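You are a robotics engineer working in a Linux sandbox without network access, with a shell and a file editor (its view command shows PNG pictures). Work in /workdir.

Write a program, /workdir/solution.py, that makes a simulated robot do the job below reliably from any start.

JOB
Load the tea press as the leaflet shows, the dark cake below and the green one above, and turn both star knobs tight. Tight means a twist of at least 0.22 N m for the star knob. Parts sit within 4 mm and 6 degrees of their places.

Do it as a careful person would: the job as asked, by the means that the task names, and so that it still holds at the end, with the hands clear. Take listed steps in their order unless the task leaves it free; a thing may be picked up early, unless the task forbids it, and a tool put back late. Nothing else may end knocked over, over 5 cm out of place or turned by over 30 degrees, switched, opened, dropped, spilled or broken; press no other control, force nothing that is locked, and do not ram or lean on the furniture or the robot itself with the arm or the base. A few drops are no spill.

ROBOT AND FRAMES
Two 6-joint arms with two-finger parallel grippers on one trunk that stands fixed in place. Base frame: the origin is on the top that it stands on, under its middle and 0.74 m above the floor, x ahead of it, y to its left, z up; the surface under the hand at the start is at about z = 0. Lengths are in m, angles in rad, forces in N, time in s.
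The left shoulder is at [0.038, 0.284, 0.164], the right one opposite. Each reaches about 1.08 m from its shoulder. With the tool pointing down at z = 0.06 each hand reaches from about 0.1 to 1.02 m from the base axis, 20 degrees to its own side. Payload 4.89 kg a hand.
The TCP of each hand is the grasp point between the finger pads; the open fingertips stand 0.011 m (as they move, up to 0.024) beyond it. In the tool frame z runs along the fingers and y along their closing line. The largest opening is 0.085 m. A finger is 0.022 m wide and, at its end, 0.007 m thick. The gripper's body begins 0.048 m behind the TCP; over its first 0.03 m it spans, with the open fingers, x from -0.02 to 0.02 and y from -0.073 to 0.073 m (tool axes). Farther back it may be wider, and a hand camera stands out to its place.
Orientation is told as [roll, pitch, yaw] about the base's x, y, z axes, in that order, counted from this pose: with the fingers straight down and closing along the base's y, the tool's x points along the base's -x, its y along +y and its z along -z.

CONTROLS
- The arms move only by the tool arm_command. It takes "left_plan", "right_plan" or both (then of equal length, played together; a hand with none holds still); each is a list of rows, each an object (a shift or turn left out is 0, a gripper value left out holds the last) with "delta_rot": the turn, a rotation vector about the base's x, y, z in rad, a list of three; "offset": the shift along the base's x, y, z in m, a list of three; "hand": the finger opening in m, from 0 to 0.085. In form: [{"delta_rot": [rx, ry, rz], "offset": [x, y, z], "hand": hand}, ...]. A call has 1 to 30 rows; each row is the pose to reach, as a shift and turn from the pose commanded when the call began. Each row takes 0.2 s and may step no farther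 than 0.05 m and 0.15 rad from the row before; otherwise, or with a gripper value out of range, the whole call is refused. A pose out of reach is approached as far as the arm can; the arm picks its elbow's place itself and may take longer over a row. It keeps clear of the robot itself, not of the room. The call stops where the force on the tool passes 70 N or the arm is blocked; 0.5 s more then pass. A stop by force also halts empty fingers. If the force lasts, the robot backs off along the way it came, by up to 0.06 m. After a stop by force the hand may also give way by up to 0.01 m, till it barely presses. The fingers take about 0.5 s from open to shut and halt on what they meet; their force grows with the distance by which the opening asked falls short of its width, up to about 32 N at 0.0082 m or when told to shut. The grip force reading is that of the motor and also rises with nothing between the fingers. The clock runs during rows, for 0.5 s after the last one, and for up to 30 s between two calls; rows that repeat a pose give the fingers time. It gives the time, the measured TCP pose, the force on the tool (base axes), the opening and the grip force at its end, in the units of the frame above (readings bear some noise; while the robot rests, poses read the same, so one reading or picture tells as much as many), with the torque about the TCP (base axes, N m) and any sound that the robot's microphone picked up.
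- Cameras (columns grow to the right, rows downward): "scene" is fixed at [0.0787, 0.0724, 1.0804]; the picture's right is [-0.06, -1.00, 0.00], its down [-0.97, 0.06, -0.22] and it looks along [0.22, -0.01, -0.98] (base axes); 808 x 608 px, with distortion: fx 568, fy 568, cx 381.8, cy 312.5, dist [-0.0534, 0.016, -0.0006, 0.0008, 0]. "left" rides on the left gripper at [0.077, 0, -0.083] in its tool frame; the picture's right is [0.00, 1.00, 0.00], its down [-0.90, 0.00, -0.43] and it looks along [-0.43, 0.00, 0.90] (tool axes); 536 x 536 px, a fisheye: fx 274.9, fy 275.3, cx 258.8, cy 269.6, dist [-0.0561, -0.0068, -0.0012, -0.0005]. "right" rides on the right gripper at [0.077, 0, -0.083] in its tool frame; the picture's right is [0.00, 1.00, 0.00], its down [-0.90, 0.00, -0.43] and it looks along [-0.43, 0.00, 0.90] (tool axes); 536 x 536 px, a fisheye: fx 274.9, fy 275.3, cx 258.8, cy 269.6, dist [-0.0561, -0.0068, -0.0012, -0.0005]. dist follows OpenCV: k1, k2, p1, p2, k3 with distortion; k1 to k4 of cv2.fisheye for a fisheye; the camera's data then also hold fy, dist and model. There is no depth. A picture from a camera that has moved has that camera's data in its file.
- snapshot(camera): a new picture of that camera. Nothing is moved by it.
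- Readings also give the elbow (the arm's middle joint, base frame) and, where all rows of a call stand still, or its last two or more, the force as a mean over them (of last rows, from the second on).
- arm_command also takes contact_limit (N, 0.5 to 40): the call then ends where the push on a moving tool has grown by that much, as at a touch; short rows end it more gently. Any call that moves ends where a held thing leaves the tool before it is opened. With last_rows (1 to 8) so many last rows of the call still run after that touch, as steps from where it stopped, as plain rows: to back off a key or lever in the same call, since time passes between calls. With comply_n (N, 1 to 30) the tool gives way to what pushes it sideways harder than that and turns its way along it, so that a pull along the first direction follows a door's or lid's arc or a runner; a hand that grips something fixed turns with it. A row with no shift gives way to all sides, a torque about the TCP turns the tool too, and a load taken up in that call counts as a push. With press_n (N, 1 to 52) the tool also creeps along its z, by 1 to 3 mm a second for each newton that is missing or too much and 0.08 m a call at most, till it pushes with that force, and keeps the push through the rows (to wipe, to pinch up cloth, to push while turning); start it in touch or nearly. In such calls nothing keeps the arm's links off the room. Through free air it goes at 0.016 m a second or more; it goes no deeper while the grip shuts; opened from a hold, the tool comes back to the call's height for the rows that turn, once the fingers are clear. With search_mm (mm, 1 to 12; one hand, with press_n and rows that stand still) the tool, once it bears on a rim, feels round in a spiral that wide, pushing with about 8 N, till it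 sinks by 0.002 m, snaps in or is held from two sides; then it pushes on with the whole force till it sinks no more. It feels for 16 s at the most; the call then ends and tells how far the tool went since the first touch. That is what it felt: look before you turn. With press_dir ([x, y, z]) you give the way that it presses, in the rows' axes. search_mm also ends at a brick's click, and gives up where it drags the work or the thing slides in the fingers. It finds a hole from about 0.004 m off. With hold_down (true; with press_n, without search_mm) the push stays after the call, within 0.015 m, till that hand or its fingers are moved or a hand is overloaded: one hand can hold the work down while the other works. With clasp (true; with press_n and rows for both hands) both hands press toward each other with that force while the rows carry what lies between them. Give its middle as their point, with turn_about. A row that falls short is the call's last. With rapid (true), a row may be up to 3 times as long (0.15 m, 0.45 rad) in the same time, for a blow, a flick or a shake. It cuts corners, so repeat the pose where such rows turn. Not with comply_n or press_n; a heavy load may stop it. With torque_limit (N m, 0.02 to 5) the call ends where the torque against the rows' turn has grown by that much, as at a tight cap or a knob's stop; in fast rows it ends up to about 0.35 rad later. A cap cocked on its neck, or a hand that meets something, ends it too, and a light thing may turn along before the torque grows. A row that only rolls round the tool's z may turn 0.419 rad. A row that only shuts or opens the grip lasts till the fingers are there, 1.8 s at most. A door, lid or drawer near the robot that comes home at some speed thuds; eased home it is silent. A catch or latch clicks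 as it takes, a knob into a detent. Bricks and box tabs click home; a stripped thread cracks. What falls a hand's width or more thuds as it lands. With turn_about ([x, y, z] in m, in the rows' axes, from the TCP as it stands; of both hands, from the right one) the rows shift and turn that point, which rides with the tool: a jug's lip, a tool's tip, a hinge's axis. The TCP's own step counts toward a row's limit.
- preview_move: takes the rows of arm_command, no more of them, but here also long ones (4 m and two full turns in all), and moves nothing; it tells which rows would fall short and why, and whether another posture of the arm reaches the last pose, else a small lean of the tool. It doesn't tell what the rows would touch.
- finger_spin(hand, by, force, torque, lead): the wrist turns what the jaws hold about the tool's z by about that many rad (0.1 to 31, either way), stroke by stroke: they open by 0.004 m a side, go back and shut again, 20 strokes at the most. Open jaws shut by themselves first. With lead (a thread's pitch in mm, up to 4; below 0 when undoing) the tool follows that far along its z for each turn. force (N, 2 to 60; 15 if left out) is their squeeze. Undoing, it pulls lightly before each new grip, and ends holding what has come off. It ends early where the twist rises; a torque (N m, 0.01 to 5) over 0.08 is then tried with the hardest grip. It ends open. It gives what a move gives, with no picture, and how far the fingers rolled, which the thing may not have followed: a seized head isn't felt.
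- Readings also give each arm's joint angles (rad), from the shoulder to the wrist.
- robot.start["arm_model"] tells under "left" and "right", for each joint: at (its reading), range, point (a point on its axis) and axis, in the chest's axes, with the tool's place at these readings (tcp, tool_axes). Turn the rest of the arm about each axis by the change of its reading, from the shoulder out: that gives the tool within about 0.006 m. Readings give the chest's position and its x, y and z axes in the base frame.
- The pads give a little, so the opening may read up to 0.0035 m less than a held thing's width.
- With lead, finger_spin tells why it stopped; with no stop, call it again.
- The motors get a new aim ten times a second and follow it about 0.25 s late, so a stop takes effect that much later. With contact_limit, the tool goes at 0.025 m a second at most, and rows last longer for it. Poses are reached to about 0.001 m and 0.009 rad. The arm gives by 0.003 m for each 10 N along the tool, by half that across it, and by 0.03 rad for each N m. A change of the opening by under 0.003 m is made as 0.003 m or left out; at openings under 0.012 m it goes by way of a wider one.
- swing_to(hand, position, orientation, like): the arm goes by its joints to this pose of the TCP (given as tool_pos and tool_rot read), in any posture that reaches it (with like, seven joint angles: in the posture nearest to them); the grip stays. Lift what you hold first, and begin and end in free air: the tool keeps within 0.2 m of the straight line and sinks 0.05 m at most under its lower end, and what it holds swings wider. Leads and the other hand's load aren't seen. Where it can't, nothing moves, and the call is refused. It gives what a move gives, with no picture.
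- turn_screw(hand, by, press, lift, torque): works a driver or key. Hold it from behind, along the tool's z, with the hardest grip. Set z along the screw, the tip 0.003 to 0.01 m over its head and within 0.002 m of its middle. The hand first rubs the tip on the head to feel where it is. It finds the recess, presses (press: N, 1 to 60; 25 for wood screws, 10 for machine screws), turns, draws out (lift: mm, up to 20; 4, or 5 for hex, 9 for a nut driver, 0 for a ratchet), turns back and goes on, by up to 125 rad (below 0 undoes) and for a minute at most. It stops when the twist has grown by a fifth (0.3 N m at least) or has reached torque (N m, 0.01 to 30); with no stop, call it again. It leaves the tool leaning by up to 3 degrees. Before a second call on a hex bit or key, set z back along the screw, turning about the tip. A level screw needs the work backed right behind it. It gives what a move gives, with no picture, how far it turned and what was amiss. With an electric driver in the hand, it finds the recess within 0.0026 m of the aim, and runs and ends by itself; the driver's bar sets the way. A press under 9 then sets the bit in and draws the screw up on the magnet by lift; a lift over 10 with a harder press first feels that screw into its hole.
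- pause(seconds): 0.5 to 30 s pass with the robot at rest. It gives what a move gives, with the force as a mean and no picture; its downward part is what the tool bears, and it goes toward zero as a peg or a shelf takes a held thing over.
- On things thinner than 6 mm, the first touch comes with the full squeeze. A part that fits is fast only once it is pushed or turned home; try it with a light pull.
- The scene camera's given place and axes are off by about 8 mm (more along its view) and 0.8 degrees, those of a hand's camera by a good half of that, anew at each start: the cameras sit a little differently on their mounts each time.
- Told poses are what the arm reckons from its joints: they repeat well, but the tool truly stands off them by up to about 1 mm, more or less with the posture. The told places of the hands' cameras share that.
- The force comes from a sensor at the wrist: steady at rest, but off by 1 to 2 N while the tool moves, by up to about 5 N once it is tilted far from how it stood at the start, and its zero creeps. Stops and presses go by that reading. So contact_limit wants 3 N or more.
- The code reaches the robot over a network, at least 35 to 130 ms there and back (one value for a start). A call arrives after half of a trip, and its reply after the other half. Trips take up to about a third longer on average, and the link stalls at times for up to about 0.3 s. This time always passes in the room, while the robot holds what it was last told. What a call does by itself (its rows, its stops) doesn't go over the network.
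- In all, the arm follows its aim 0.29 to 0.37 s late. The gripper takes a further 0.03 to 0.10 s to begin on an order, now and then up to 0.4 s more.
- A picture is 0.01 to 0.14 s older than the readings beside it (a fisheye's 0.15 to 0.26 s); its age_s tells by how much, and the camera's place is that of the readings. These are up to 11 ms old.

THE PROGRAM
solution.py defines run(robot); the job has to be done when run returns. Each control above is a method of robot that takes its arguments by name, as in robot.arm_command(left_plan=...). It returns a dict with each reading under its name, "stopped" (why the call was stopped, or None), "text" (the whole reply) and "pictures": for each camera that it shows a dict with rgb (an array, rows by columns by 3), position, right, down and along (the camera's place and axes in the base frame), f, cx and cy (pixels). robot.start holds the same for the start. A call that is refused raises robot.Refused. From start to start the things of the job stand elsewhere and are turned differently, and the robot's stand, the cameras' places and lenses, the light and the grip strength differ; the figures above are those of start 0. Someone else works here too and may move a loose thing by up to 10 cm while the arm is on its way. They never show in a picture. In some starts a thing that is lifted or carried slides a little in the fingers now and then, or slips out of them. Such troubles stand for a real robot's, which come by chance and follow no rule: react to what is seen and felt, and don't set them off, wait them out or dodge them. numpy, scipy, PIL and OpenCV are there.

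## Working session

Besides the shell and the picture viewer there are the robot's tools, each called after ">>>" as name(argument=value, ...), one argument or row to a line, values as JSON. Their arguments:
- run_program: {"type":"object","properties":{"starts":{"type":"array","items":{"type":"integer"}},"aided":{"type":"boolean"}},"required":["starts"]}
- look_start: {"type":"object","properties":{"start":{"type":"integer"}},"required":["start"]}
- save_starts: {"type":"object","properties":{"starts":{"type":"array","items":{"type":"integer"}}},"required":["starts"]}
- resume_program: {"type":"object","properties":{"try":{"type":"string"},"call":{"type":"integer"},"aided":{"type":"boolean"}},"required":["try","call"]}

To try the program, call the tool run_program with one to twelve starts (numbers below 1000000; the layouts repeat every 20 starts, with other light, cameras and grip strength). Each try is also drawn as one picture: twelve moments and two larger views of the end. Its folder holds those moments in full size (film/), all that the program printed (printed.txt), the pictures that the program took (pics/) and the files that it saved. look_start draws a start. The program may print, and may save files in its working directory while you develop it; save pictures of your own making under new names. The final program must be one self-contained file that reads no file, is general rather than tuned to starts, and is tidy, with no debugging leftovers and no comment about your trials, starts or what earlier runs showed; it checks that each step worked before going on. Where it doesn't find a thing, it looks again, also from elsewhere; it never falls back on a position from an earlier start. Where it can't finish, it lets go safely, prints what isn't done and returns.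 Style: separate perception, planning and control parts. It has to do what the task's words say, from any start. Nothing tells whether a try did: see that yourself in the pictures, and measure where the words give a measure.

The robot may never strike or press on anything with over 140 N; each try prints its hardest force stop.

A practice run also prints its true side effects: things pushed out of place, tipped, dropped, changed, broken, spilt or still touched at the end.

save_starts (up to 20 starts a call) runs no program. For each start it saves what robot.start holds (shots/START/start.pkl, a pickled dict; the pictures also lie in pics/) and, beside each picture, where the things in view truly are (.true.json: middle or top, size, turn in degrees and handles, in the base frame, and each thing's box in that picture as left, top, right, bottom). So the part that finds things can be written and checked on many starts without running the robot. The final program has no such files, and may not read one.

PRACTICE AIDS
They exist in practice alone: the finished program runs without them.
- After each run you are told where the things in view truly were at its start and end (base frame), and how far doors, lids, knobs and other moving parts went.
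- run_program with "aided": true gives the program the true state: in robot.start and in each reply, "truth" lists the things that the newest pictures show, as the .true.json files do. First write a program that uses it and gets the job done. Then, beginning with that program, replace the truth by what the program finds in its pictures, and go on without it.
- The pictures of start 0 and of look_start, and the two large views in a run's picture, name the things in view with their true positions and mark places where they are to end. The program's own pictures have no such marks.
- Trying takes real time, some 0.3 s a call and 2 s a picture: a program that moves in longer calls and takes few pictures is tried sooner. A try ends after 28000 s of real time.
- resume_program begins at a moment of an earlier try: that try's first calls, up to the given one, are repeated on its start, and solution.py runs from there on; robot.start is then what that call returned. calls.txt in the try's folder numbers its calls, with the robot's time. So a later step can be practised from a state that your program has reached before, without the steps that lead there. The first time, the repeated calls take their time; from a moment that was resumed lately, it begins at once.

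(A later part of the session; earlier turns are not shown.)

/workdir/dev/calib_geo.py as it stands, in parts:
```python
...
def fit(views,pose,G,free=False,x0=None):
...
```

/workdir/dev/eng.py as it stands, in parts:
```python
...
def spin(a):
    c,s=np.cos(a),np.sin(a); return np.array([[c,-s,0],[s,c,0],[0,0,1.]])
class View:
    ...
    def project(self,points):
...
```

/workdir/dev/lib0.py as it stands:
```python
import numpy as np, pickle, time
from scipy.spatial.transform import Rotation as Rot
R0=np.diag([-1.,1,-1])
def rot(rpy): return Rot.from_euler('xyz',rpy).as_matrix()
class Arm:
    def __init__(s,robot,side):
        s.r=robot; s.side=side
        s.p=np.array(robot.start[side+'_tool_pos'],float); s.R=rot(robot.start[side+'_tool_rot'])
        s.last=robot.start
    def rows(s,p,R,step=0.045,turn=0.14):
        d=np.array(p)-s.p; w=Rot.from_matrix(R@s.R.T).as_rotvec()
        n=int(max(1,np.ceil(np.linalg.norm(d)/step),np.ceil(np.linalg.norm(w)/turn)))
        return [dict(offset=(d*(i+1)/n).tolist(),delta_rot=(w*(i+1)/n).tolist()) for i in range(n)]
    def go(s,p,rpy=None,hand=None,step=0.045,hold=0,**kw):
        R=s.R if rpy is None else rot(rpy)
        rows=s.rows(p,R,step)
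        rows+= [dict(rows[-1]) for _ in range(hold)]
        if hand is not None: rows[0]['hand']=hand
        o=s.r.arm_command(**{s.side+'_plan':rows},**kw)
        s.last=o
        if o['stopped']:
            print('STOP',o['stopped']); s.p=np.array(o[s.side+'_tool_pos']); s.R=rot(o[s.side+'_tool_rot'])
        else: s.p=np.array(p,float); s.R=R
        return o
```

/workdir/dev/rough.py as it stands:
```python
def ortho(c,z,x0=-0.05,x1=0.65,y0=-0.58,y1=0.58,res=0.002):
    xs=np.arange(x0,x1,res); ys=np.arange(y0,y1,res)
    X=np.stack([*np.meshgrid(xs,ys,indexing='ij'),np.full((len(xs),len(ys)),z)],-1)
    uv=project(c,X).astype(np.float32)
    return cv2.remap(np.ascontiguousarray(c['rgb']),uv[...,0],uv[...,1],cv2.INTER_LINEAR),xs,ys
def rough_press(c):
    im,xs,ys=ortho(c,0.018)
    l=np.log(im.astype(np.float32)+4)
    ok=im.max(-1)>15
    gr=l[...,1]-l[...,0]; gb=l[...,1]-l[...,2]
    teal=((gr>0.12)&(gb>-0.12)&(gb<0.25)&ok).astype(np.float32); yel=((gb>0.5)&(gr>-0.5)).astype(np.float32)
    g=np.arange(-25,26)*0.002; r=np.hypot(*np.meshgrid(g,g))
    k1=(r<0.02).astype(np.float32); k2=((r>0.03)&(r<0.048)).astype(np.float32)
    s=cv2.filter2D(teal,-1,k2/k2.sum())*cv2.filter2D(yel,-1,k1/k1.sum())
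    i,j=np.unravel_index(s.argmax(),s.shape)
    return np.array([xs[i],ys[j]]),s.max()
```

View /workdir/dev/a.png

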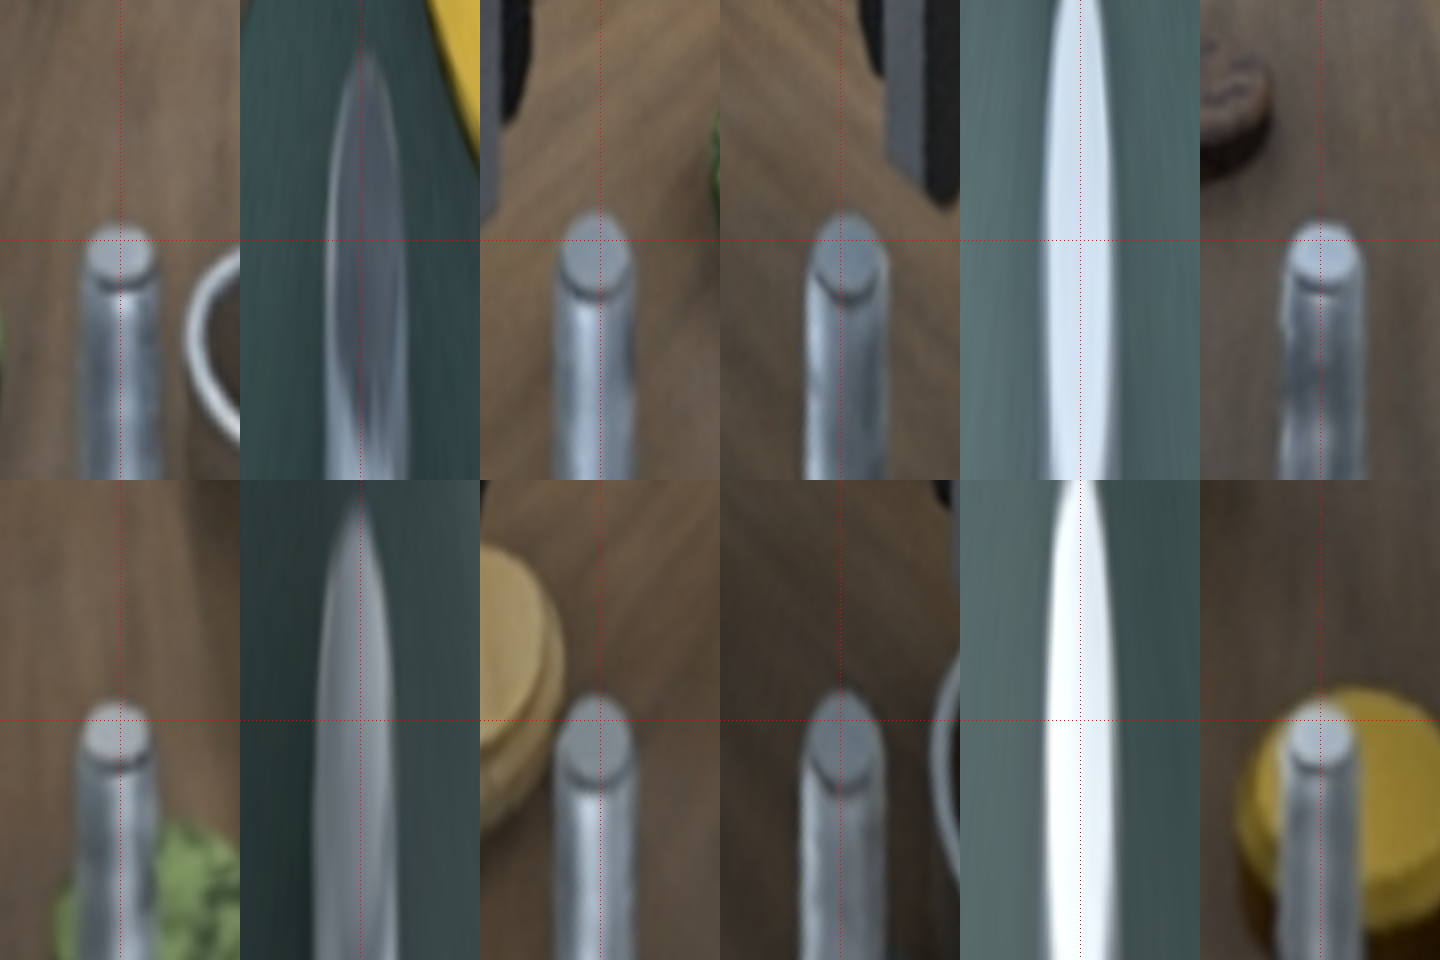

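```bash
cd /workdir; (cat dev/lib0.py dev/cam.py dev/rough.py dev/eng.py; sed -n '/^from scipy.opt/,/^if __name__/p' dev/calib_geo.py | head -n -1) > dev/explib.py; cat >> dev/explib.py <<'E'
G1=np.array([0.0998,0.0548,0.014,0.0229,0.0224,0.086,0.040,0.0174,0.00515])
def tip(w): return 0.011+np.sqrt(0.0571**2-(0.0376-(0.085-w)/2)**2)-0.043
class Log:
    def __init__(s): s.f=open('log.txt','w'); s.out=[]
    def __call__(s,*a): print(*a,file=s.f,flush=True)
    def rep(s,tag,o,side='right'):
        s(tag,'t',o['clock'],'p',o[side+'_tool_pos'],'r',o[side+'_tool_rot'],'F',o[side+'_force'],'T',o[side+'_wrist_torque'],'w',o[side+'_opening'],'g',o[side+'_grip_force'],o['stopped'] or '',[ (k,v) for k,v in o.items() if 'sound' in k])
E
cp dev/explib.py solution.py; cat >> solution.py <<'E'
def run(robot):
    L=Arm(robot,'left'); A=Arm(robot,'right'); log=Log()
    T=robot.start['truth']
    def snap(tag):
        o=robot.snapshot(camera='right'); o['arm']=A.last; log.out.append((tag,'right',o)); pickle.dump(log.out,open('out.pkl','wb')); return o
    L.go([0.34,0.70,0.35],[0,0,0])
    p=rough_press(robot.start['pictures']['scene'])[0]
    V=[]
    for z,yaw in ((0.30,0),(0.185,-1.4),(0.185,0),(0.185,1.4)):
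        A.go([p[0],p[1],z],[0,0,yaw],hold=2); V.append(View(snap('cal')['pictures']['right']))
    x,e=fit(V,[*p,np.pi/2],G1); log('cal',x[:9],e)
    C=x[:2]
    used=[]
    def find(n):
        for i,t in enumerate(T):
            if t['name']==n and i not in used: used.append(i); return t
    top=0.014
    yaw=0.785
    for n,w,tipz,h in (('mould ring',0.058,0.010,0.03),('dark tea cake',0.047,0.010,0),('plunger',0.058,0.009,0.008),('mould ring',0.058,0.010,0.03),('green tea cake',0.047,0.010,0),('plunger',0.058,0.009,0.008),('pressure cap',0.058,0.007,0.022),('yoke bar',0.034,0.004,0.018)):
        t=find(n); q=np.array(t['centre'][:2]); y=0.; yp=yaw
        if n=='yoke bar': y=(np.radians(t['yaw'])+np.pi/2)%np.pi-np.pi/2; yp=np.sign(y)*np.pi/2 + x[2]-np.pi/2
        gz=tipz+tip(w)
        A.go([*A.p[:2],0.21]); A.go([*q,0.21],[0,0,y],hand=0.085)
        A.go([*(q+0.077*np.array([np.cos(y),np.sin(y)])),0.09],hold=2); snap('over '+n)
        A.go([*q,0.06],hold=2); snap('pre '+n)
        log.rep('down',A.go([*q,gz],hand=w+0.016,step=0.015))
        log.rep('grip '+n,A.go(A.p,hand=w-0.004,hold=3)); 
        log.rep('grip2 '+n,A.go(A.p,hand=0.0,hold=3)); snap('grip '+n)
        A.go([*q,0.21]); log.rep('over',A.go([*C,0.21],[0,0,yp],hold=2)); snap('carry '+n)
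        z0=top+gz+(0.0 if 'cake' in n else 0.01)+0.004
        if n=='yoke bar': z0=0.152+gz
        log.rep('near',A.go([*C,z0],hold=2)); snap('near '+n)
        o=A.go([*C,top+gz-0.025],step=0.003,contact_limit=6); log.rep('touch',o); log(o['stopped'],[ (u['name'],u['centre'],u['foot_top_z'],u['tilt']) for u in o['truth'] if u['name']==n])
        log.rep('pause',robot.pause(seconds=0.5))
        log.rep('open',A.go(A.p,hand=w+0.012,hold=2))
        A.go([*C,0.21]); A.go([*(C+0.077*np.array([np.cos(yp),np.sin(yp)])),0.19],hold=2,hand=0.085); o=snap('stack '+n)
        log('  now',[ (u['name'],u['centre'],u['foot_top_z'],u['tilt']) for u in o['truth'] if np.hypot(*(u['centre'][:2]-C))<0.03])
        top+=h
    t=find('star knob'); q=np.array(t['centre'][:2]); y=(np.radians(t['yaw'])+np.pi/6)%(np.pi/3)-np.pi/6; n='knob'
    gz=0.011+tip(0.037)
    A.go([*A.p[:2],0.21]); A.go([*q,0.21],[0,0,y],hand=0.085)
    A.go([*(q+0.077*np.array([np.cos(y),np.sin(y)])),0.09],hold=2); snap('over '+n)
    A.go([*q,0.06],hold=2); snap('pre '+n)
    log.rep('down',A.go([*q,gz],hand=0.055,step=0.015))
    log.rep('grip2 '+n,A.go(A.p,hand=0.0,hold=3)); snap('grip '+n)
    rod=C+spin(x[2])[:2,0]*-0.066; log('rod',rod,'gz',gz)
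    A.go([*q,0.21]); log.rep('over',A.go([*rod,0.21],[0,0,1.5],hold=2)); snap('carry '+n)
    A.go([*rod,0.152+gz],hold=2); snap('near '+n)
E
```

```text
(no output)
```

>>> run_program(
  starts=[11],
  aided=true,
)

```text
start 11: the program ran to its end; ended at 249 s after 191 calls; force stops 0; side effects: none; picture: runs/005_start11/film.png
truly, at the start (base frame, m): mould ring middle [0.513, -0.078, 0.015], turned -1.0 degrees; dark tea cake middle [0.378, 0.273, 0.009], turned 52.0 degrees; plunger middle [0.391, 0.143, 0.012], turned 10.0 degrees; mould ring middle [0.479, -0.418, 0.015], turned 70.0 degrees; green tea cake middle [0.225, -0.362, 0.009], turned 55.0 degrees; plunger middle [0.209, -0.073, 0.012], turned 59.0 degrees; pressure cap middle [0.506, 0.299, 0.011], turned -43.0 degrees; yoke bar middle [0.247, 0.144, 0.009], turned -114.0 degrees; star knob middle [0.26, -0.177, 0.012], turned -118.0 degrees; star knob middle [0.395, -0.256, 0.012], turned 4.0 degrees; leaflet middle [0.707, -0.071, 0.133], turned -89.0 degrees
truly, at the end (base frame, m): mould ring middle [0.366, -0.05, 0.031], turned 44.0 degrees; dark tea cake middle [0.365, -0.049, 0.032], turned 102.0 degrees; plunger middle [0.365, -0.049, 0.053], turned 56.0 degrees; mould ring middle [0.366, -0.05, 0.072], turned 115.0 degrees; green tea cake middle [0.225, -0.362, 0.009], turned 55.0 degrees; plunger middle [0.209, -0.073, 0.012], turned 59.0 degrees; pressure cap middle [0.506, 0.299, 0.011], turned -43.0 degrees; yoke bar middle [0.247, 0.144, 0.009], turned -114.0 degrees; star knob middle [0.26, -0.177, 0.012], turned -118.0 degrees; star knob middle [0.395, -0.256, 0.012], turned 4.0 degrees; leaflet middle [0.707, -0.071, 0.133], turned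 -89.0 degrees
STOP stopped in row 7 (right hand): the force on the tool changed by as much as was asked; the commanded pose now lies on the row's line, as far along as the tool got
STOP stopped in row 7 (right hand): the force on the tool changed by as much as was asked; the commanded pose now lies on the row's line, as far along as the tool got
STOP stopped in row 8 (right hand): the force on the tool changed by as much as was asked; the commanded pose now lies on the row's line, as far along as the tool got
STOP stopped in row 6 (right hand): the force on the tool changed by as much as was asked; the commanded pose now lies on the row's line, as far along as the tool got
```

```bash
cd /workdir; cut -c1-260 runs/005_start11/log.txt | sed 's/stopped in row.*/STOP/' | head -64
```

```text
cal [ 3.65714509e-01 -4.93857733e-02  1.57823456e+00  5.50892715e-03
  5.80169016e-03 -9.22972999e-04 -4.36395302e-05  1.14943622e-03
 -1.89930206e-03] 0.19194690244740908
down t 24.9 p [0.5133, -0.0788, 0.03] r [0.002, 0.002, -0.002] F [-0.4, 0.0, 0.7] T [0.0, -0.06, 0.01] w 0.0739 g 0.0  []
grip mould ring t 26.9 p [0.5132, -0.0787, 0.0299] r [0.004, 0.002, -0.002] F [0.6, 0.3, 0.0] T [-0.07, 0.01, 0.01] w 0.058 g 16.6  []
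grip2 mould ring t 28.4 p [0.5132, -0.0787, 0.03] r [0.004, 0.002, -0.002] F [-0.1, 0.4, 0.5] T [0.02, 0.0, 0.02] w 0.058 g 27.2  []
over t 32.6 p [0.3658, -0.0497, 0.2097] r [0.0, -0.002, 0.784] F [0.5, 0.1, -1.8] T [-0.03, 0.07, 0.0] w 0.058 g 27.1  []
near t 34.6 p [0.3659, -0.0497, 0.0573] r [0.0, -0.002, 0.782] F [0.2, 0.3, -1.1] T [-0.03, 0.03, 0.02] w 0.058 g 27.5  []
touch t 36.7 p [0.3663, -0.0497, 0.0461] r [0.0, -0.002, 0.782] F [0.0, 0.0, -1.5] T [0.01, 0.0, 0.03] w 0.058 g 26.8 STOP
STOP
pause t 37.8 p [0.3662, -0.0496, 0.046] r [0.002, -0.002, 0.784] F [-0.2, -0.2, -0.7] T [0.07, 0.02, 0.03] w 0.058 g 27.4  []
open t 39.3 p [0.3662, -0.0496, 0.046] r [0.002, -0.002, 0.784] F [-0.1, -0.6, 0.2] T [0.09, -0.02, 0.02] w 0.0705 g 0.0  []
  now [('mould ring', [0.366, -0.05, 0.031], [0.016, 0.046], 0)]
down t 50.6 p [0.3777, 0.2729, 0.032] r [-0.002, 0.002, 0.004] F [-0.8, 0.0, 0.3] T [0.02, -0.1, 0.03] w 0.0632 g 0.1  []
grip dark tea cake t 52.6 p [0.3777, 0.2729, 0.0318] r [-0.002, 0.002, 0.004] F [-0.6, -0.3, 0.3] T [0.06, -0.07, 0.03] w 0.0464 g 18.9  []
grip2 dark tea cake t 54.1 p [0.3777, 0.2729, 0.0318] r [-0.002, 0.002, 0.004] F [-0.8, -0.1, 0.5] T [0.02, -0.09, 0.03] w 0.0464 g 27.1  []
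over t 58.5 p [0.3651, -0.0487, 0.2094] r [0.002, 0.002, 0.787] F [-0.1, 0.6, -0.2] T [-0.08, 0.01, 0.0] w 0.0464 g 26.7  []
near t 60.3 p [0.3654, -0.0496, 0.0798] r [0.002, 0.002, 0.787] F [0.0, 0.8, 0.3] T [-0.09, 0.01, 0.01] w 0.0464 g 27.3  []
touch t 62.3 p [0.3653, -0.0494, 0.068] r [0.0, 0.002, 0.787] F [0.5, 0.5, 1.4] T [-0.06, 0.01, 0.02] w 0.0464 g 27.2 STOP
STOP
pause t 63.4 p [0.3653, -0.0494, 0.068] r [0.002, 0.002, 0.787] F [0.3, 0.2, 1.1] T [-0.02, 0.0, 0.02] w 0.0464 g 26.9  []
open t 65.0 p [0.3653, -0.0494, 0.068] r [0.002, 0.002, 0.787] F [0.2, 0.1, 1.0] T [0.01, 0.03, 0.02] w 0.0592 g 0.0  []
  now [('mould ring', [0.366, -0.05, 0.031], [0.016, 0.046], 0), ('dark tea cake', [0.365, -0.049, 0.033], [0.024, 0.041], 0)]
down t 76.2 p [0.3913, 0.143, 0.029] r [0.003, 0.0, 0.002] F [0.2, 0.4, 1.1] T [-0.06, 0.03, 0.01] w 0.0745 g 0.0  []
grip plunger t 78.2 p [0.3913, 0.1431, 0.029] r [0.003, 0.0, 0.002] F [0.2, 0.0, 1.0] T [-0.02, 0.02, 0.03] w 0.0571 g 17.7  []
grip2 plunger t 79.7 p [0.3913, 0.1431, 0.0291] r [0.003, 0.0, 0.002] F [0.3, 0.1, 1.0] T [-0.01, 0.06, 0.02] w 0.0568 g 27.5  []
over t 83.9 p [0.3652, -0.0491, 0.2098] r [-0.002, 0.003, 0.789] F [0.0, 0.7, -0.3] T [-0.06, 0.01, 0.0] w 0.0568 g 27.2  []
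near t 85.8 p [0.3659, -0.0491, 0.0866] r [-0.002, 0.003, 0.789] F [0.2, 0.2, 0.4] T [-0.04, 0.02, 0.02] w 0.0568 g 27.0  []
touch t 88.0 p [0.3658, -0.0489, 0.0701] r [-0.001, 0.003, 0.787] F [0.6, 0.2, 1.6] T [-0.01, 0.05, 0.02] w 0.0568 g 27.0 STOP
STOP
pause t 89.1 p [0.3658, -0.0489, 0.0701] r [-0.002, 0.003, 0.789] F [0.4, -0.1, 1.2] T [0.02, 0.05, 0.02] w 0.0568 g 27.2  []
open t 90.6 p [0.3658, -0.0489, 0.0701] r [-0.002, 0.003, 0.789] F [0.7, 0.2, 0.6] T [-0.02, 0.09, 0.01] w 0.0699 g 0.0  []
  now [('mould ring', [0.366, -0.05, 0.031], [0.016, 0.046], 0), ('dark tea cake', [0.365, -0.049, 0.033], [0.024, 0.041], 0), ('plunger', [0.365, -0.049, 0.053], [0.041, 0.065], 0)]
down t 102.7 p [0.4789, -0.4187, 0.0297] r [0.005, -0.002, 0.003] F [-0.3, 0.6, 0.7] T [-0.06, -0.05, 0.02] w 0.0739 g 0.1  []
grip mould ring t 104.6 p [0.4788, -0.4187, 0.0295] r [0.003, -0.002, 0.003] F [0.4, 0.4, 0.9] T [-0.03, -0.02, 0.0] w 0.058 g 16.7  []
grip2 mould ring t 106.2 p [0.4788, -0.4187, 0.0296] r [0.005, -0.002, 0.003] F [-0.2, 0.8, 1.5] T [-0.12, -0.02, 0.02] w 0.058 g 26.5  []
over t 111.0 p [0.3652, -0.0492, 0.21] r [0.004, -0.002, 0.787] F [0.1, 0.5, -1.2] T [-0.05, 0.01, 0.01] w 0.058 g 26.8  []
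near t 112.8 p [0.365, -0.0497, 0.0961] r [0.004, -0.002, 0.787] F [-0.3, 0.0, -0.4] T [0.02, -0.05, 0.01] w 0.058 g 26.6  []
touch t 114.7 p [0.3656, -0.0493, 0.0866] r [0.004, -0.002, 0.787] F [0.1, 0.9, 1.5] T [-0.09, 0.0, 0.01] w 0.058 g 26.4 STOP
STOP
pause t 115.7 p [0.3656, -0.0493, 0.0866] r [0.004, -0.002, 0.787] F [0.2, 1.0, 0.8] T [-0.09, -0.01, 0.01] w 0.058 g 27.8  []
open t 117.5 p [0.3654, -0.0498, 0.0865] r [0.004, -0.002, 0.787] F [0.0, 0.7, 0.6] T [-0.09, 0.0, -0.01] w 0.0699 g 0.0  []
  now [('mould ring', [0.366, -0.05, 0.031], [0.016, 0.046], 0), ('dark tea cake', [0.365, -0.049, 0.032], [0.024, 0.041], 0), ('plunger', [0.365, -0.049, 0.053], [0.041, 0.065], 0), ('mould ring', [0.366, -0.05, 0.072], [0.057, 0.087], 0)]
down t 129.0 p [0.2732, -0.3625, 0.0778] r [0.0, 0.0, -0.003] F [0.7, 0.5, 0.9] T [-0.06, 0.11, -0.02] w 0.0632 g 0.1  []
grip green tea cake t 130.7 p [0.2733, -0.3627, 0.077] r [0.0, 0.0, -0.005] F [0.6, 0.2, 0.4] T [-0.03, 0.09, -0.01] w 0.0432 g 0.1  []
grip2 green tea cake t 132.8 p [0.2733, -0.3627, 0.0769] r [0.0, 0.0, -0.005] F [0.8, 0.2, 0.3] T [-0.02, 0.11, -0.01] w 0.0 g 20.6  []
over t 137.2 p [0.4136, -0.0495, 0.2552] r [0.0, 0.002, 0.784] F [0.1, 0.0, 0.2] T [0.01, 0.02, 0.01] w 0.0 g 20.8  []
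near t 139.1 p [0.4144, -0.0493, 0.1636] r [0.0, 0.002, 0.784] F [0.3, 0.9, 0.3] T [-0.11, 0.04, 0.0] w 0.0 g 20.3  []
touch t 141.9 p [0.4143, -0.0496, 0.135] r [0.0, 0.002, 0.784] F [0.1, 0.7, 0.7] T [-0.09, 0.01, 0.0] w 0.0 g 20.4  []
None [('green tea cake', [0.225, -0.362, 0.009], [0.0, 0.017], 0)]
pause t 143.0 p [0.4143, -0.0497, 0.135] r [0.0, 0.002, 0.784] F [0.3, 0.6, 0.6] T [-0.08, 0.03, 0.0] w 0.0 g 20.3  []
open t 144.8 p [0.4143, -0.0497, 0.135] r [0.0, 0.002, 0.784] F [-0.1, 0.6, 0.3] T [-0.07, -0.02, 0.0] w 0.0589 g 0.1  []
  now [('mould ring', [0.366, -0.05, 0.031], [0.016, 0.046], 0), ('dark tea cake', [0.365, -0.049, 0.032], [0.024, 0.041], 0), ('plunger', [0.365, -0.049, 0.053], [0.041, 0.065], 0), ('mould ring', [0.366, -0.05, 0.072], [0.057, 0.087], 0)]
down t 155.7 p [0.2569, -0.0731, 0.0748] r [-0.002, -0.003, -0.003] F [0.1, -0.3, 0.7] T [0.07, 0.02, 0.01] w 0.0745 g 0.0  []
grip plunger t 157.4 p [0.2568, -0.0731, 0.0747] r [-0.002, -0.003, -0.003] F [-0.1, -0.4, 0.4] T [0.06, -0.01, 0.01] w 0.0545 g 0.0  []
grip2 plunger t 159.4 p [0.2568, -0.0731, 0.0747] r [-0.002, -0.003, -0.003] F [-0.2, 0.0, 0.5] T [0.03, -0.03, 0.01] w 0.0 g 22.1  []
over t 163.6 p [0.4141, -0.0501, 0.256] r [-0.003, 0.001, 0.784] F [-0.1, -0.2, -0.2] T [0.01, -0.02, 0.0] w 0.0 g 22.2  []
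near t 165.2 p [0.4137, -0.0495, 0.1702] r [-0.003, 0.001, 0.784] F [-0.4, 0.2, 0.7] T [-0.01, -0.07, 0.02] w 0.0 g 22.6  []
touch t 168.7 p [0.4144, -0.0495, 0.1315] r [-0.003, 0.003, 0.784] F [0.4, 0.4, 0.3] T [-0.04, 0.06, 0.01] w 0.0 g 23.0  []
None [('plunger', [0.365, -0.049, 0.053], [0.041, 0.065], 0), ('plunger', [0.209, -0.073, 0.012], [0.0, 0.024], 0)]
pause t 169.9 p [0.4144, -0.0495, 0.1316] r [-0.003, 0.001, 0.784] F [0.3, 0.5, 0.2] T [-0.05, 0.04, 0.0] w 0.0 g 22.6  []
open t 171.8 p [0.4144, -0.0495, 0.1316] r [-0.003, 0.001, 0.784] F [-0.2, 0.5, -0.1] T [-0.05, -0.03, 0.0] w 0.0699 g 0.1  []
  now [('mould ring', [0.366, -0.05, 0.031], [0.016, 0.046], 0), ('dark tea cake', [0.365, -0.049, 0.032], [0.024, 0.041], 0), ('plunger', [0.365, -0.049, 0.053], [0.041, 0.065], 0), ('mould ring', [0.366, -0.05, 0.072], [0.057, 0.087], 0)]
down t 183.2 p [0.5495, 0.2835, 0.072] r [0.0, -0.005, 0.037] F [-0.3, 0.8, 0.4] T [-0.11, -0.03, 0.04] w 0.0739 g 0.1  []
```

View /workdir/runs/005_start11/film.png

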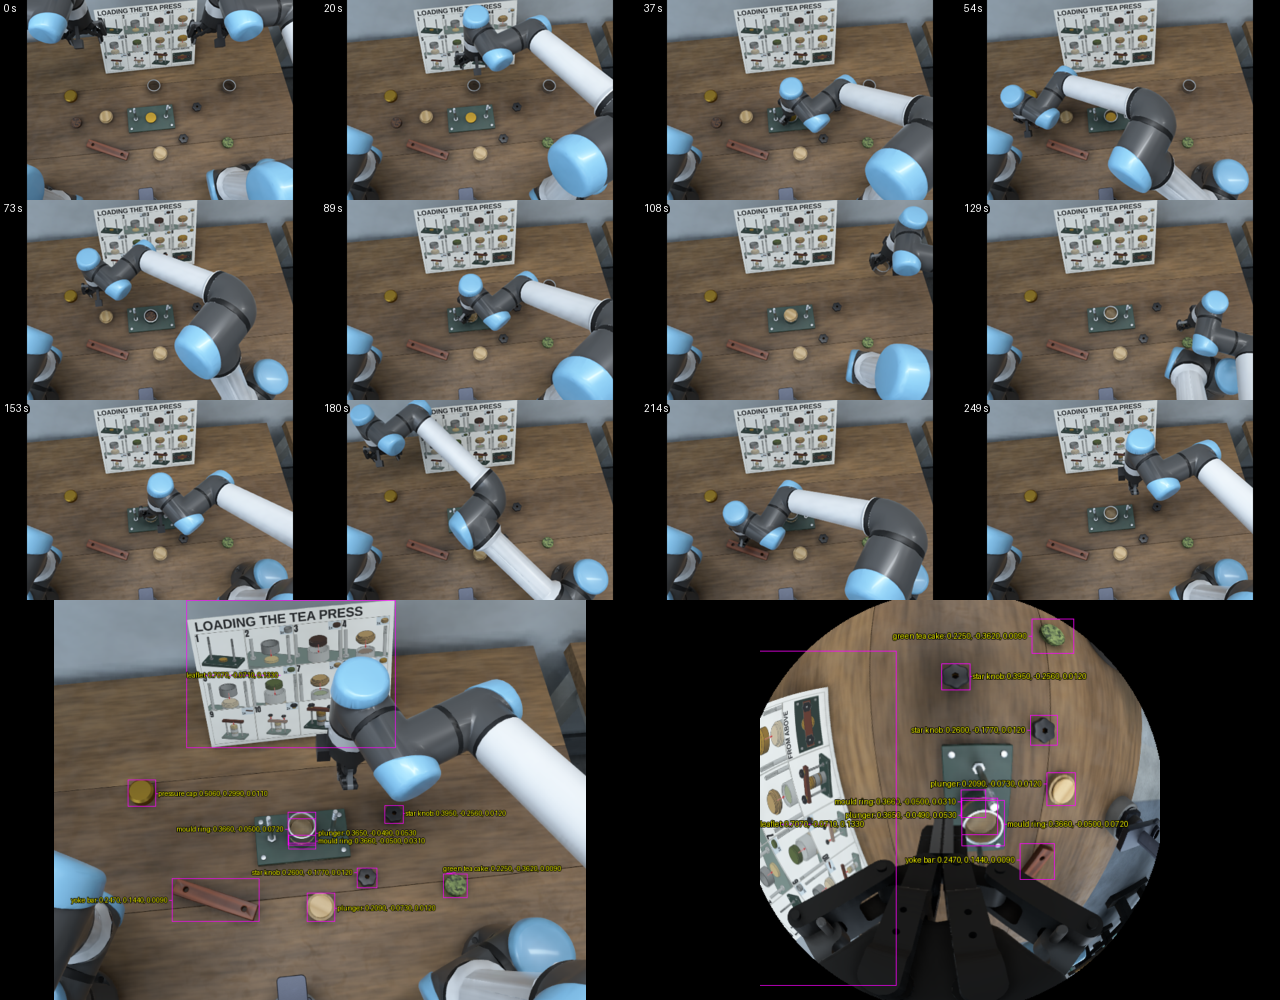

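```bash
cd /workdir; cp dev/explib.py solution.py; cat >> solution.py <<'E'
def run(robot):
    L=Arm(robot,'left'); A=Arm(robot,'right'); log=Log()
    def snap(tag):
        o=robot.snapshot(camera='right'); o['arm']=A.last; log.out.append((tag,'right',o)); pickle.dump(log.out,open('out.pkl','wb')); return o
    L.go([0.30,0.65,0.45],[0,0,0.8])
    A.go([0.36,-0.2,0.25],[0,0,0])
    def pv(pts):
        rows=[dict(offset=(np.array(p)-A.p).tolist(),delta_rot=[0,0,y]) for p,y in pts]
        o=robot.preview_move(right_plan=rows); return o
    o=pv([([0.225,-0.362,0.2],0),([0.225,-0.362,0.03],0)]); log(o)
    o=pv([([0.3,-0.1,0.2],0),([0.3,-0.1,0.03],0)]); log(o)
    o=pv([([0.0,0.0,0.25],0),([0.0,0.0,0.03],0)]); log(o)
    for yaw in (-1.6,-0.8,0,0.8,1.6,2.4):
      for z in (0.025,0.2):
        pts=[([0.06+r,-0.42,z],yaw) for r in np.arange(0.32,0.145,-0.01)]
        o=pv(pts); log(yaw,z,o['text'][:170].replace('\n',' | '))
    for p,y in (([0.15,-0.12,0.25],2.4),([0.15,0.12,0.25],3.6),([0.2,0.0,0.25],3.1),([0.2,0.0,0.40],3.1)):
        A.go([*p[:2],0.3]); A.go(A.p,[0,0,y]); A.go(p,hold=2); snap('mast')
E
```

```text
(no output)
```

>>> run_program(
  starts=[11],
)

```text
start 11: the program ran to its end; ended at 29 s after 33 calls; force stops 0; side effects: none; picture: runs/006_start11/film.png
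truly, at the start (base frame, m): mould ring middle [0.513, -0.078, 0.015], turned -1.0 degrees; dark tea cake middle [0.378, 0.273, 0.009], turned 52.0 degrees; plunger middle [0.391, 0.143, 0.012], turned 10.0 degrees; mould ring middle [0.479, -0.418, 0.015], turned 70.0 degrees; green tea cake middle [0.225, -0.362, 0.009], turned 55.0 degrees; plunger middle [0.209, -0.073, 0.012], turned 59.0 degrees; pressure cap middle [0.506, 0.299, 0.011], turned -43.0 degrees; yoke bar middle [0.247, 0.144, 0.009], turned -114.0 degrees; star knob middle [0.26, -0.177, 0.012], turned -118.0 degrees; star knob middle [0.395, -0.256, 0.012], turned 4.0 degrees; leaflet middle [0.707, -0.071, 0.133], turned -89.0 degrees
truly, at the end (base frame, m): mould ring middle [0.513, -0.078, 0.015], turned -1.0 degrees; dark tea cake middle [0.378, 0.273, 0.009], turned 52.0 degrees; plunger middle [0.391, 0.143, 0.012], turned 10.0 degrees; mould ring middle [0.479, -0.418, 0.015], turned 70.0 degrees; green tea cake middle [0.225, -0.362, 0.009], turned 55.0 degrees; plunger middle [0.209, -0.073, 0.012], turned 59.0 degrees; pressure cap middle [0.506, 0.299, 0.011], turned -43.0 degrees; yoke bar middle [0.247, 0.144, 0.009], turned -114.0 degrees; star knob middle [0.26, -0.177, 0.012], turned -118.0 degrees; star knob middle [0.395, -0.256, 0.012], turned 4.0 degrees
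```

```bash
cd /workdir; cut -c1-900 runs/006_start11/log.txt; cat > dev/t2.py <<'E'
exec(open('dev/calib_geo.py').read().split("if __name__")[0])
out=pickle.load(open('runs/006_start11/out.pkl','rb'))
x=np.array([5.5e-3,5.8e-3,-0.9e-3,0,1.1e-3,-1.9e-3])
ims=[]
for t,c,o in out:
    v=View(o['pictures'][c],x); im=np.ascontiguousarray(v.picture['rgb'][...,::-1]); im=(255*(im/255.)**.7).astype(np.uint8)
    def line(a,b,col):
        P=np.linspace(a,b,30); uv=v.project(P); cv2.polylines(im,[np.round(uv*16).astype(np.int32)],False,col,1,cv2.LINE_AA,4)
    line([0,0,0],[0,0,.3],(0,0,255))
    for z in (0,.1,.2): line([-.1,0,z],[.05,0,z],(0,255,0)); line([0.05,-.03,z],[.05,0.03,z],(0,255,255))
    ims.append(cv2.resize(cv2.rotate(im,cv2.ROTATE_180)[100:400,120:420],None,fx=1.33,fy=1.33))
cv2.imwrite('dev/a.png',np.hstack(ims))
E
python3 dev/t2.py
```

```text
{'stopped': None, 'text': "right hand would fall short: row 2 (row 2: the arm would meet the robot's body; short by 0.166 m and 0.0 rad; no clear posture reaches the last pose from here; it does with the tool turned by [-0.367, 0.367, 0.0] rad about the base axes)", 'right hand would fall short': "row 2 (row 2: the arm would meet the robot's body; short by 0.166 m and 0.0 rad; no clear posture reaches the last pose from here; it does with the tool turned by [-0.367, 0.367, 0.0] rad about the base axes)", 'pictures': {}}
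{'stopped': None, 'text': 'every row is in reach', 'every row is in reach': '', 'pictures': {}}
{'stopped': None, 'text': "right hand would fall short: row 1, 2 (row 1: the arm would meet the robot's body; short by 0.056 m and 0.0 rad; no clear posture reaches the last pose from here)", 'right hand would fall short': "row 1, 2 (row 1: the arm would meet the robot's body; short by 0.056 m and 0.0 rad; no clear posture reaches the last pose from here)", 'pictures': {}}
-1.6 0.025 right hand would fall short: row 9, 10, 11, 12, 13, 14, 15, 16, 17, 18 (row 9: the arm would meet the robot's body; short by 0.012 m and 0.0 rad; no clear posture reaches
-1.6 0.2 right hand would fall short: row 13, 14, 15, 16, 17, 18 (row 13: the arm would meet the robot's body; short by 0.004 m and 0.0 rad; no clear posture reaches the last pose
-0.8 0.025 right hand would fall short: row 9, 10, 11, 12, 13, 14, 15, 16, 17, 18 (row 9: the arm would meet the robot's body; short by 0.012 m and 0.0 rad; no clear posture reaches
-0.8 0.2 right hand would fall short: row 13, 14, 15, 16, 17, 18 (row 13: the arm would meet the robot's body; short by 0.004 m and 0.0 rad; no clear posture reaches the last pose
0 0.025 right hand would fall short: row 9, 10, 11, 12, 13, 14, 15, 16, 17, 18 (row 9: the arm would meet the robot's body; short by 0.012 m and 0.0 rad; no clear posture reaches
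0 0.2 right hand would fall short: row 13, 14, 15, 16, 17, 18 (row 13: the arm would meet the robot's body; short by 0.004 m and 0.0 rad; no clear posture reaches the last pose
0.8 0.025 right hand would fall short: row 9, 10, 11, 12, 13, 14, 15, 16, 17, 18 (row 9: the arm would meet the robot's body; short by 0.012 m and 0.0 rad; no clear posture reaches
0.8 0.2 right hand would fall short: row 13, 14, 15, 16, 17, 18 (row 13: the arm would meet the robot's body; short by 0.004 m and 0.0 rad; no clear posture reaches the last pose
1.6 0.025 right hand would fall short: row 9, 10, 11, 12, 13, 14, 15, 16, 17, 18 (row 9: the arm would meet the robot's body; short by 0.012 m and 0.0 rad; no clear posture reaches
1.6 0.2 right hand would fall short: row 13, 14, 15, 16, 17, 18 (row 13: the arm would meet the robot's body; short by 0.004 m and 0.0 rad; no clear posture reaches the last pose
2.4 0.025 right hand would fall short: row 9, 10, 11, 12, 13, 14, 15, 16, 17, 18 (row 9: the arm would meet the robot's body; short by 0.012 m and 0.0 rad; no clear posture reaches
2.4 0.2 right hand would fall short: row 12, 13, 14, 15, 16, 17, 18 (row 12: joint 6 at its end (1 is at the shoulder); short by 0.006 m and 0.0 rad; no clear posture reaches the
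```

View /workdir/dev/a.png

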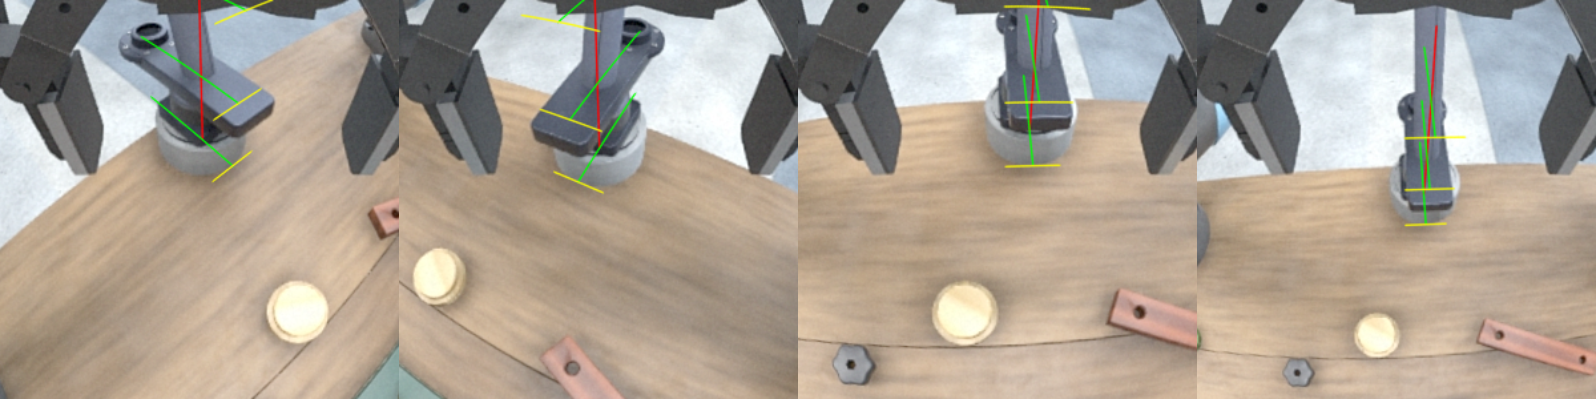

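```bash
cd /workdir; cp dev/explib.py solution.py; cat >> solution.py <<'E'
import re
def run(robot):
    L=Arm(robot,'left'); A=Arm(robot,'right'); log=Log()
    A.go([0.36,-0.2,0.25],[0,0,0],hand=0.075)
    def pv(pts):
        rows=[dict(offset=(np.array(p)-A.p).tolist(),delta_rot=[0,0,y]) for p,y in pts]
        return robot.preview_move(right_plan=rows)['text']
    def probe(c,b,r0,z,yaw):
        u=np.array([np.cos(b),np.sin(b)]); rs=np.arange(r0,0.05,-0.01)[:25]
        q=c+rs[0]*u
        t=pv([([0.36,-0.2,0.25],yaw),([*q,0.25],yaw)]+[([*(c+r*u),z],yaw) for r in rs])
        m=re.search(r'\(row (\d+): ([^;]*); short by ([\d.]+)',t)
        if not m: return ' ok '
        i=int(m[1])-3
        if i<0: return ' ---'
        return '%3d'%round(1000*(rs[i]+float(m[3])))+('j' if 'joint' in m[2] else ' ' if 'body' in m[2] else 'o')
    def park(phi):
        cur=park.phi
        for f in np.linspace(cur,phi,int(abs(phi-cur)/20)+2):
            a=np.radians(f); L.go([0.06+0.33*np.cos(a)+0.134*np.sin(a),0.42+0.33*np.sin(a)-0.134*np.cos(a),0.45],[0,0,a])
        park.phi=phi; log('park',phi,L.last['left_joint angles'],L.last['left_tool_pos'])
    park.phi=0
    yaws=np.radians([-110,-90,-45,0,45,90,135,180,225])
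    for phi in (0,60,110,155):
        park(phi)
        for b in (0,-30,-60,-95):
            log('  base bearing',b,*[probe(np.array([0.06,0.42]),np.radians(b),0.28,0.028,y) for y in yaws])
    robot.snapshot(camera='scene')
    for z in (0.028,0.09):
      for b in (-70,-45,-20,0,20,45,70,90):
        log('  mast z',z,'bearing',b,*[probe(np.zeros(2),np.radians(b),0.22 if b>-40 else 0.19,z,y) for y in yaws])
E
```

```text
(no output)
```

>>> run_program(
  starts=[11],
  aided=true,
)

```text
start 11: the program ran to its end; ended at 41 s after 305 calls; force stops 0; side effects: none; picture: runs/007_start11/film.png
truly, at the start (base frame, m): mould ring middle [0.513, -0.078, 0.015], turned -1.0 degrees; dark tea cake middle [0.378, 0.273, 0.009], turned 52.0 degrees; plunger middle [0.391, 0.143, 0.012], turned 10.0 degrees; mould ring middle [0.479, -0.418, 0.015], turned 70.0 degrees; green tea cake middle [0.225, -0.362, 0.009], turned 55.0 degrees; plunger middle [0.209, -0.073, 0.012], turned 59.0 degrees; pressure cap middle [0.506, 0.299, 0.011], turned -43.0 degrees; yoke bar middle [0.247, 0.144, 0.009], turned -114.0 degrees; star knob middle [0.26, -0.177, 0.012], turned -118.0 degrees; star knob middle [0.395, -0.256, 0.012], turned 4.0 degrees; leaflet middle [0.707, -0.071, 0.133], turned -89.0 degrees
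truly, at the end (base frame, m): mould ring middle [0.513, -0.078, 0.015], turned -1.0 degrees; dark tea cake middle [0.378, 0.273, 0.009], turned 52.0 degrees; plunger middle [0.391, 0.143, 0.012], turned 10.0 degrees; mould ring middle [0.479, -0.418, 0.015], turned 70.0 degrees; green tea cake middle [0.225, -0.362, 0.009], turned 55.0 degrees; plunger middle [0.209, -0.073, 0.012], turned 59.0 degrees; pressure cap middle [0.506, 0.299, 0.011], turned -43.0 degrees; yoke bar middle [0.247, 0.144, 0.009], turned -114.0 degrees; star knob middle [0.26, -0.177, 0.012], turned -118.0 degrees; star knob middle [0.395, -0.256, 0.012], turned 4.0 degrees; leaflet middle [0.707, -0.071, 0.133], turned -89.0 degrees
```

```bash
cd /workdir; cat runs/007_start11/log.txt
```

```text
park 0 [0.0, -0.339, 0.0, 1.58, 1.241, 1.571, 0.0] [0.3896, 0.2858, 0.4497]
  base bearing 0  ---  ---  ---  ---  ---  ---  ---  ---  ---
  base bearing -30  ---  ---  ---  ---  ---  ---  ---  ---  ---
  base bearing -60 252j 235o 342o 256o 245o 235o 242o 239o  ---
  base bearing -95  --- 476o 306  477o 306  306  306  477o  ---
park 60 [-1.051, -0.337, 0.0, 1.578, 1.237, 1.566, -0.009] [0.3408, 0.6389, 0.4498]
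  base bearing 0  ---  ---  ---  ---  ---  ---  ---  ---  ---
  base bearing -30 474o 471o 438o 440o 470o 471o 274o 271o  ---
  base bearing -60  ---  ---  ---  ---  ---  ---  ---  ---  ---
  base bearing -95  ---  ---  ---  ---  ---  ---  ---  ---  ---
park 110 [-1.922, -0.34, 0.0, 1.58, 1.243, 1.569, 0.0] [0.0728, 0.7755, 0.4502]
  base bearing 0  ---  ---  ---  ---  ---  ---  ---  ---  ---
  base bearing -30  ---  ---  ---  ---  ---  ---  ---  ---  ---
  base bearing -60 252j 164o 175o 166  172  136o 137o 166   ---
  base bearing -95  --- 306  306  306  306  306  306  306   ---
park 155 [-2.71, -0.34, 0.0, 1.581, 1.241, 1.566, -0.003] [-0.1823, 0.6803, 0.45]
  base bearing 0  ---  ---  ---  ---  ---  ---  ---  ---  ---
  base bearing -30 202j 166  175o 156o 161  166  136o 135o  ---
  base bearing -60 252j 159o 171o 166  172  132o 134o 166   ---
  base bearing -95  --- 306  306  306  306  306  306  306   ---
  mast z 0.028 bearing -70 200  200  200  200  200  200  200  200   ---
  mast z 0.028 bearing -45 102j  87  111   89  106   87   71   89   ---
  mast z 0.028 bearing -20 106  104   71   92  102  104   71   72   ---
  mast z 0.028 bearing 0 105  106   88  109   89  106   88   70   ---
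  mast z 0.028 bearing 20 128j 105  102   96   73  105  102   73   ---
  mast z 0.028 bearing 45  ---  89  108   89  111   89  108   89   ---
  mast z 0.028 bearing 70  --- 129  129  129  129  129  129  129   ---
  mast z 0.028 bearing 90  --- 174  174  174  174  174  174  174   ---
  mast z 0.09 bearing -70 131j  ok  102   82   81   54   66   82   ---
  mast z 0.09 bearing -45 100j  62  100   64   85   62   60   64   ---
  mast z 0.09 bearing -20  92j  82   ok   87   80   82   ok   ok   ---
  mast z 0.09 bearing 0 101j  85   ok   94   65   85   ok   ok   ---
  mast z 0.09 bearing 20 128j  84   80   89   ok   84   80   ok   ---
  mast z 0.09 bearing 45  ---  65   86   64  101   65   86   64   ---
  mast z 0.09 bearing 70  ---  ok   84   84  104   ok   84   84   ---
  mast z 0.09 bearing 90  --- 169  169  169  169  169  169  169   ---
```

```bash
cd /workdir; sed -i 's/G1=np.array(\[0.0998,0.0548,0.014,0.0229,0.0224,0.086,0.040,0.0174,0.00515\])/G1=np.array([0.0998,0.0548,0.016,0.0229,0.024,0.086,0.040,0.0192,0.00515])/' dev/explib.py; cp dev/explib.py solution.py; cat >> solution.py <<'E'
def run(robot):
    L=Arm(robot,'left'); A=Arm(robot,'right'); log=Log()
    T=robot.start['truth']
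    def snap(tag):
        o=robot.snapshot(camera='right'); o['arm']=A.last; log.out.append((tag,'right',o)); pickle.dump(log.out,open('out.pkl','wb')); return o
    for f in (-20,10,40,70,100,130,155):
        a=np.radians(f); L.go([0.06+0.33*np.cos(a)+0.134*np.sin(a),0.42+0.33*np.sin(a)-0.134*np.cos(a),0.45],[0,0,a])
    p=rough_press(robot.start['pictures']['scene'])[0]
    V=[]
    for z,yaw in ((0.30,0),(0.185,-1.4),(0.185,0),(0.185,1.4)):
        A.go([p[0],p[1],z],[0,0,yaw],hold=2); V.append(View(snap('cal')['pictures']['right']))
    x,e=fit(V,[*p,np.pi/2],G1); log('cal',x[:9],e)
    C=x[:2]
    used=[]
    def find(n):
        for i,t in enumerate(T):
            if t['name']==n and i not in used: used.append(i); return t
    yaw=0.785
    for n,w,tipz,seat,rim in (('mould ring',0.058,0.010,0.016,0.024),('dark tea cake',0.047,0.010,0.036,0.046),('plunger',0.058,0.009,0.041,0.046),('mould ring',0.058,0.010,0.057,0.065),('green tea cake',0.047,0.010,0.077,0.087),('plunger',0.058,0.009,0.082,0.087),('pressure cap',0.058,0.007,0.098,0.106),('yoke bar',0.034,0.004,0.12,0.15)):
        t=find(n); q=np.array(t['centre'][:2]); y=0.; yp=yaw
        if n=='yoke bar': y=(np.radians(t['yaw'])+np.pi/2)%np.pi-np.pi/2; y=abs(y) if abs(y)>1.5 and y>0 else y%np.pi; yp=x[2]
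        gz=tipz+tip(w)
        A.go([*A.p[:2],0.21]); A.go([*q,0.21],[0,0,y],hand=0.085)
        A.go([*(q+0.077*np.array([np.cos(y),np.sin(y)])),0.09],hold=2); snap('over '+n)
        A.go([*q,0.06],hold=2); snap('pre '+n)
        A.go([*q,gz],hand=w+0.016,step=0.015)
        log.rep('grip '+n,A.go(A.p,hand=0.0,hold=3)); snap('grip '+n)
        A.go([*q,0.21]); A.go([*C,0.21],[0,0,yp],hold=2); snap('carry '+n)
        A.go([*C,rim+gz+0.004],hold=2); snap('near '+n)
        o=A.go([*C,seat+gz-0.012],step=0.003,contact_limit=6); log.rep('touch',o); log('gz',gz)
        A.go(A.p,hand=w+0.012,hold=2)
        A.go([*C,0.21]); A.go([*(C+0.077*np.array([np.cos(yp),np.sin(yp)])),0.19],hold=2,hand=0.085); o=snap('stack '+n)
        log('  now',[ (u['name'],u['centre'],u['foot_top_z'],u['tilt'],u['yaw']) for u in o['truth'] if np.hypot(*(u['centre'][:2]-C))<0.03][-2:])
    t=find('star knob'); q=np.array(t['centre'][:2]); y=(np.radians(t['yaw'])+np.pi/6)%(np.pi/3)-np.pi/6; n='knob'
    gz=0.011+tip(0.037)
    A.go([*A.p[:2],0.21]); A.go([*q,0.21],[0,0,y],hand=0.085)
    A.go([*(q+0.077*np.array([np.cos(y),np.sin(y)])),0.09],hold=2); snap('over '+n)
    A.go([*q,0.06],hold=2); snap('pre '+n)
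    A.go([*q,gz],hand=0.055,step=0.015)
    log.rep('grip '+n,A.go(A.p,hand=0.0,hold=3)); snap('grip '+n)
    rod=C+spin(x[2])[:2,0]*-0.066; log('rod',rod,'gz',gz)
    A.go([*q,0.21]); A.go([*rod,0.21],[0,0,2.5],hold=2); snap('carry '+n)
    log.rep('near',A.go([*rod,0.154+gz],hold=2)); snap('near '+n)
E
```

```text
(no output)
```

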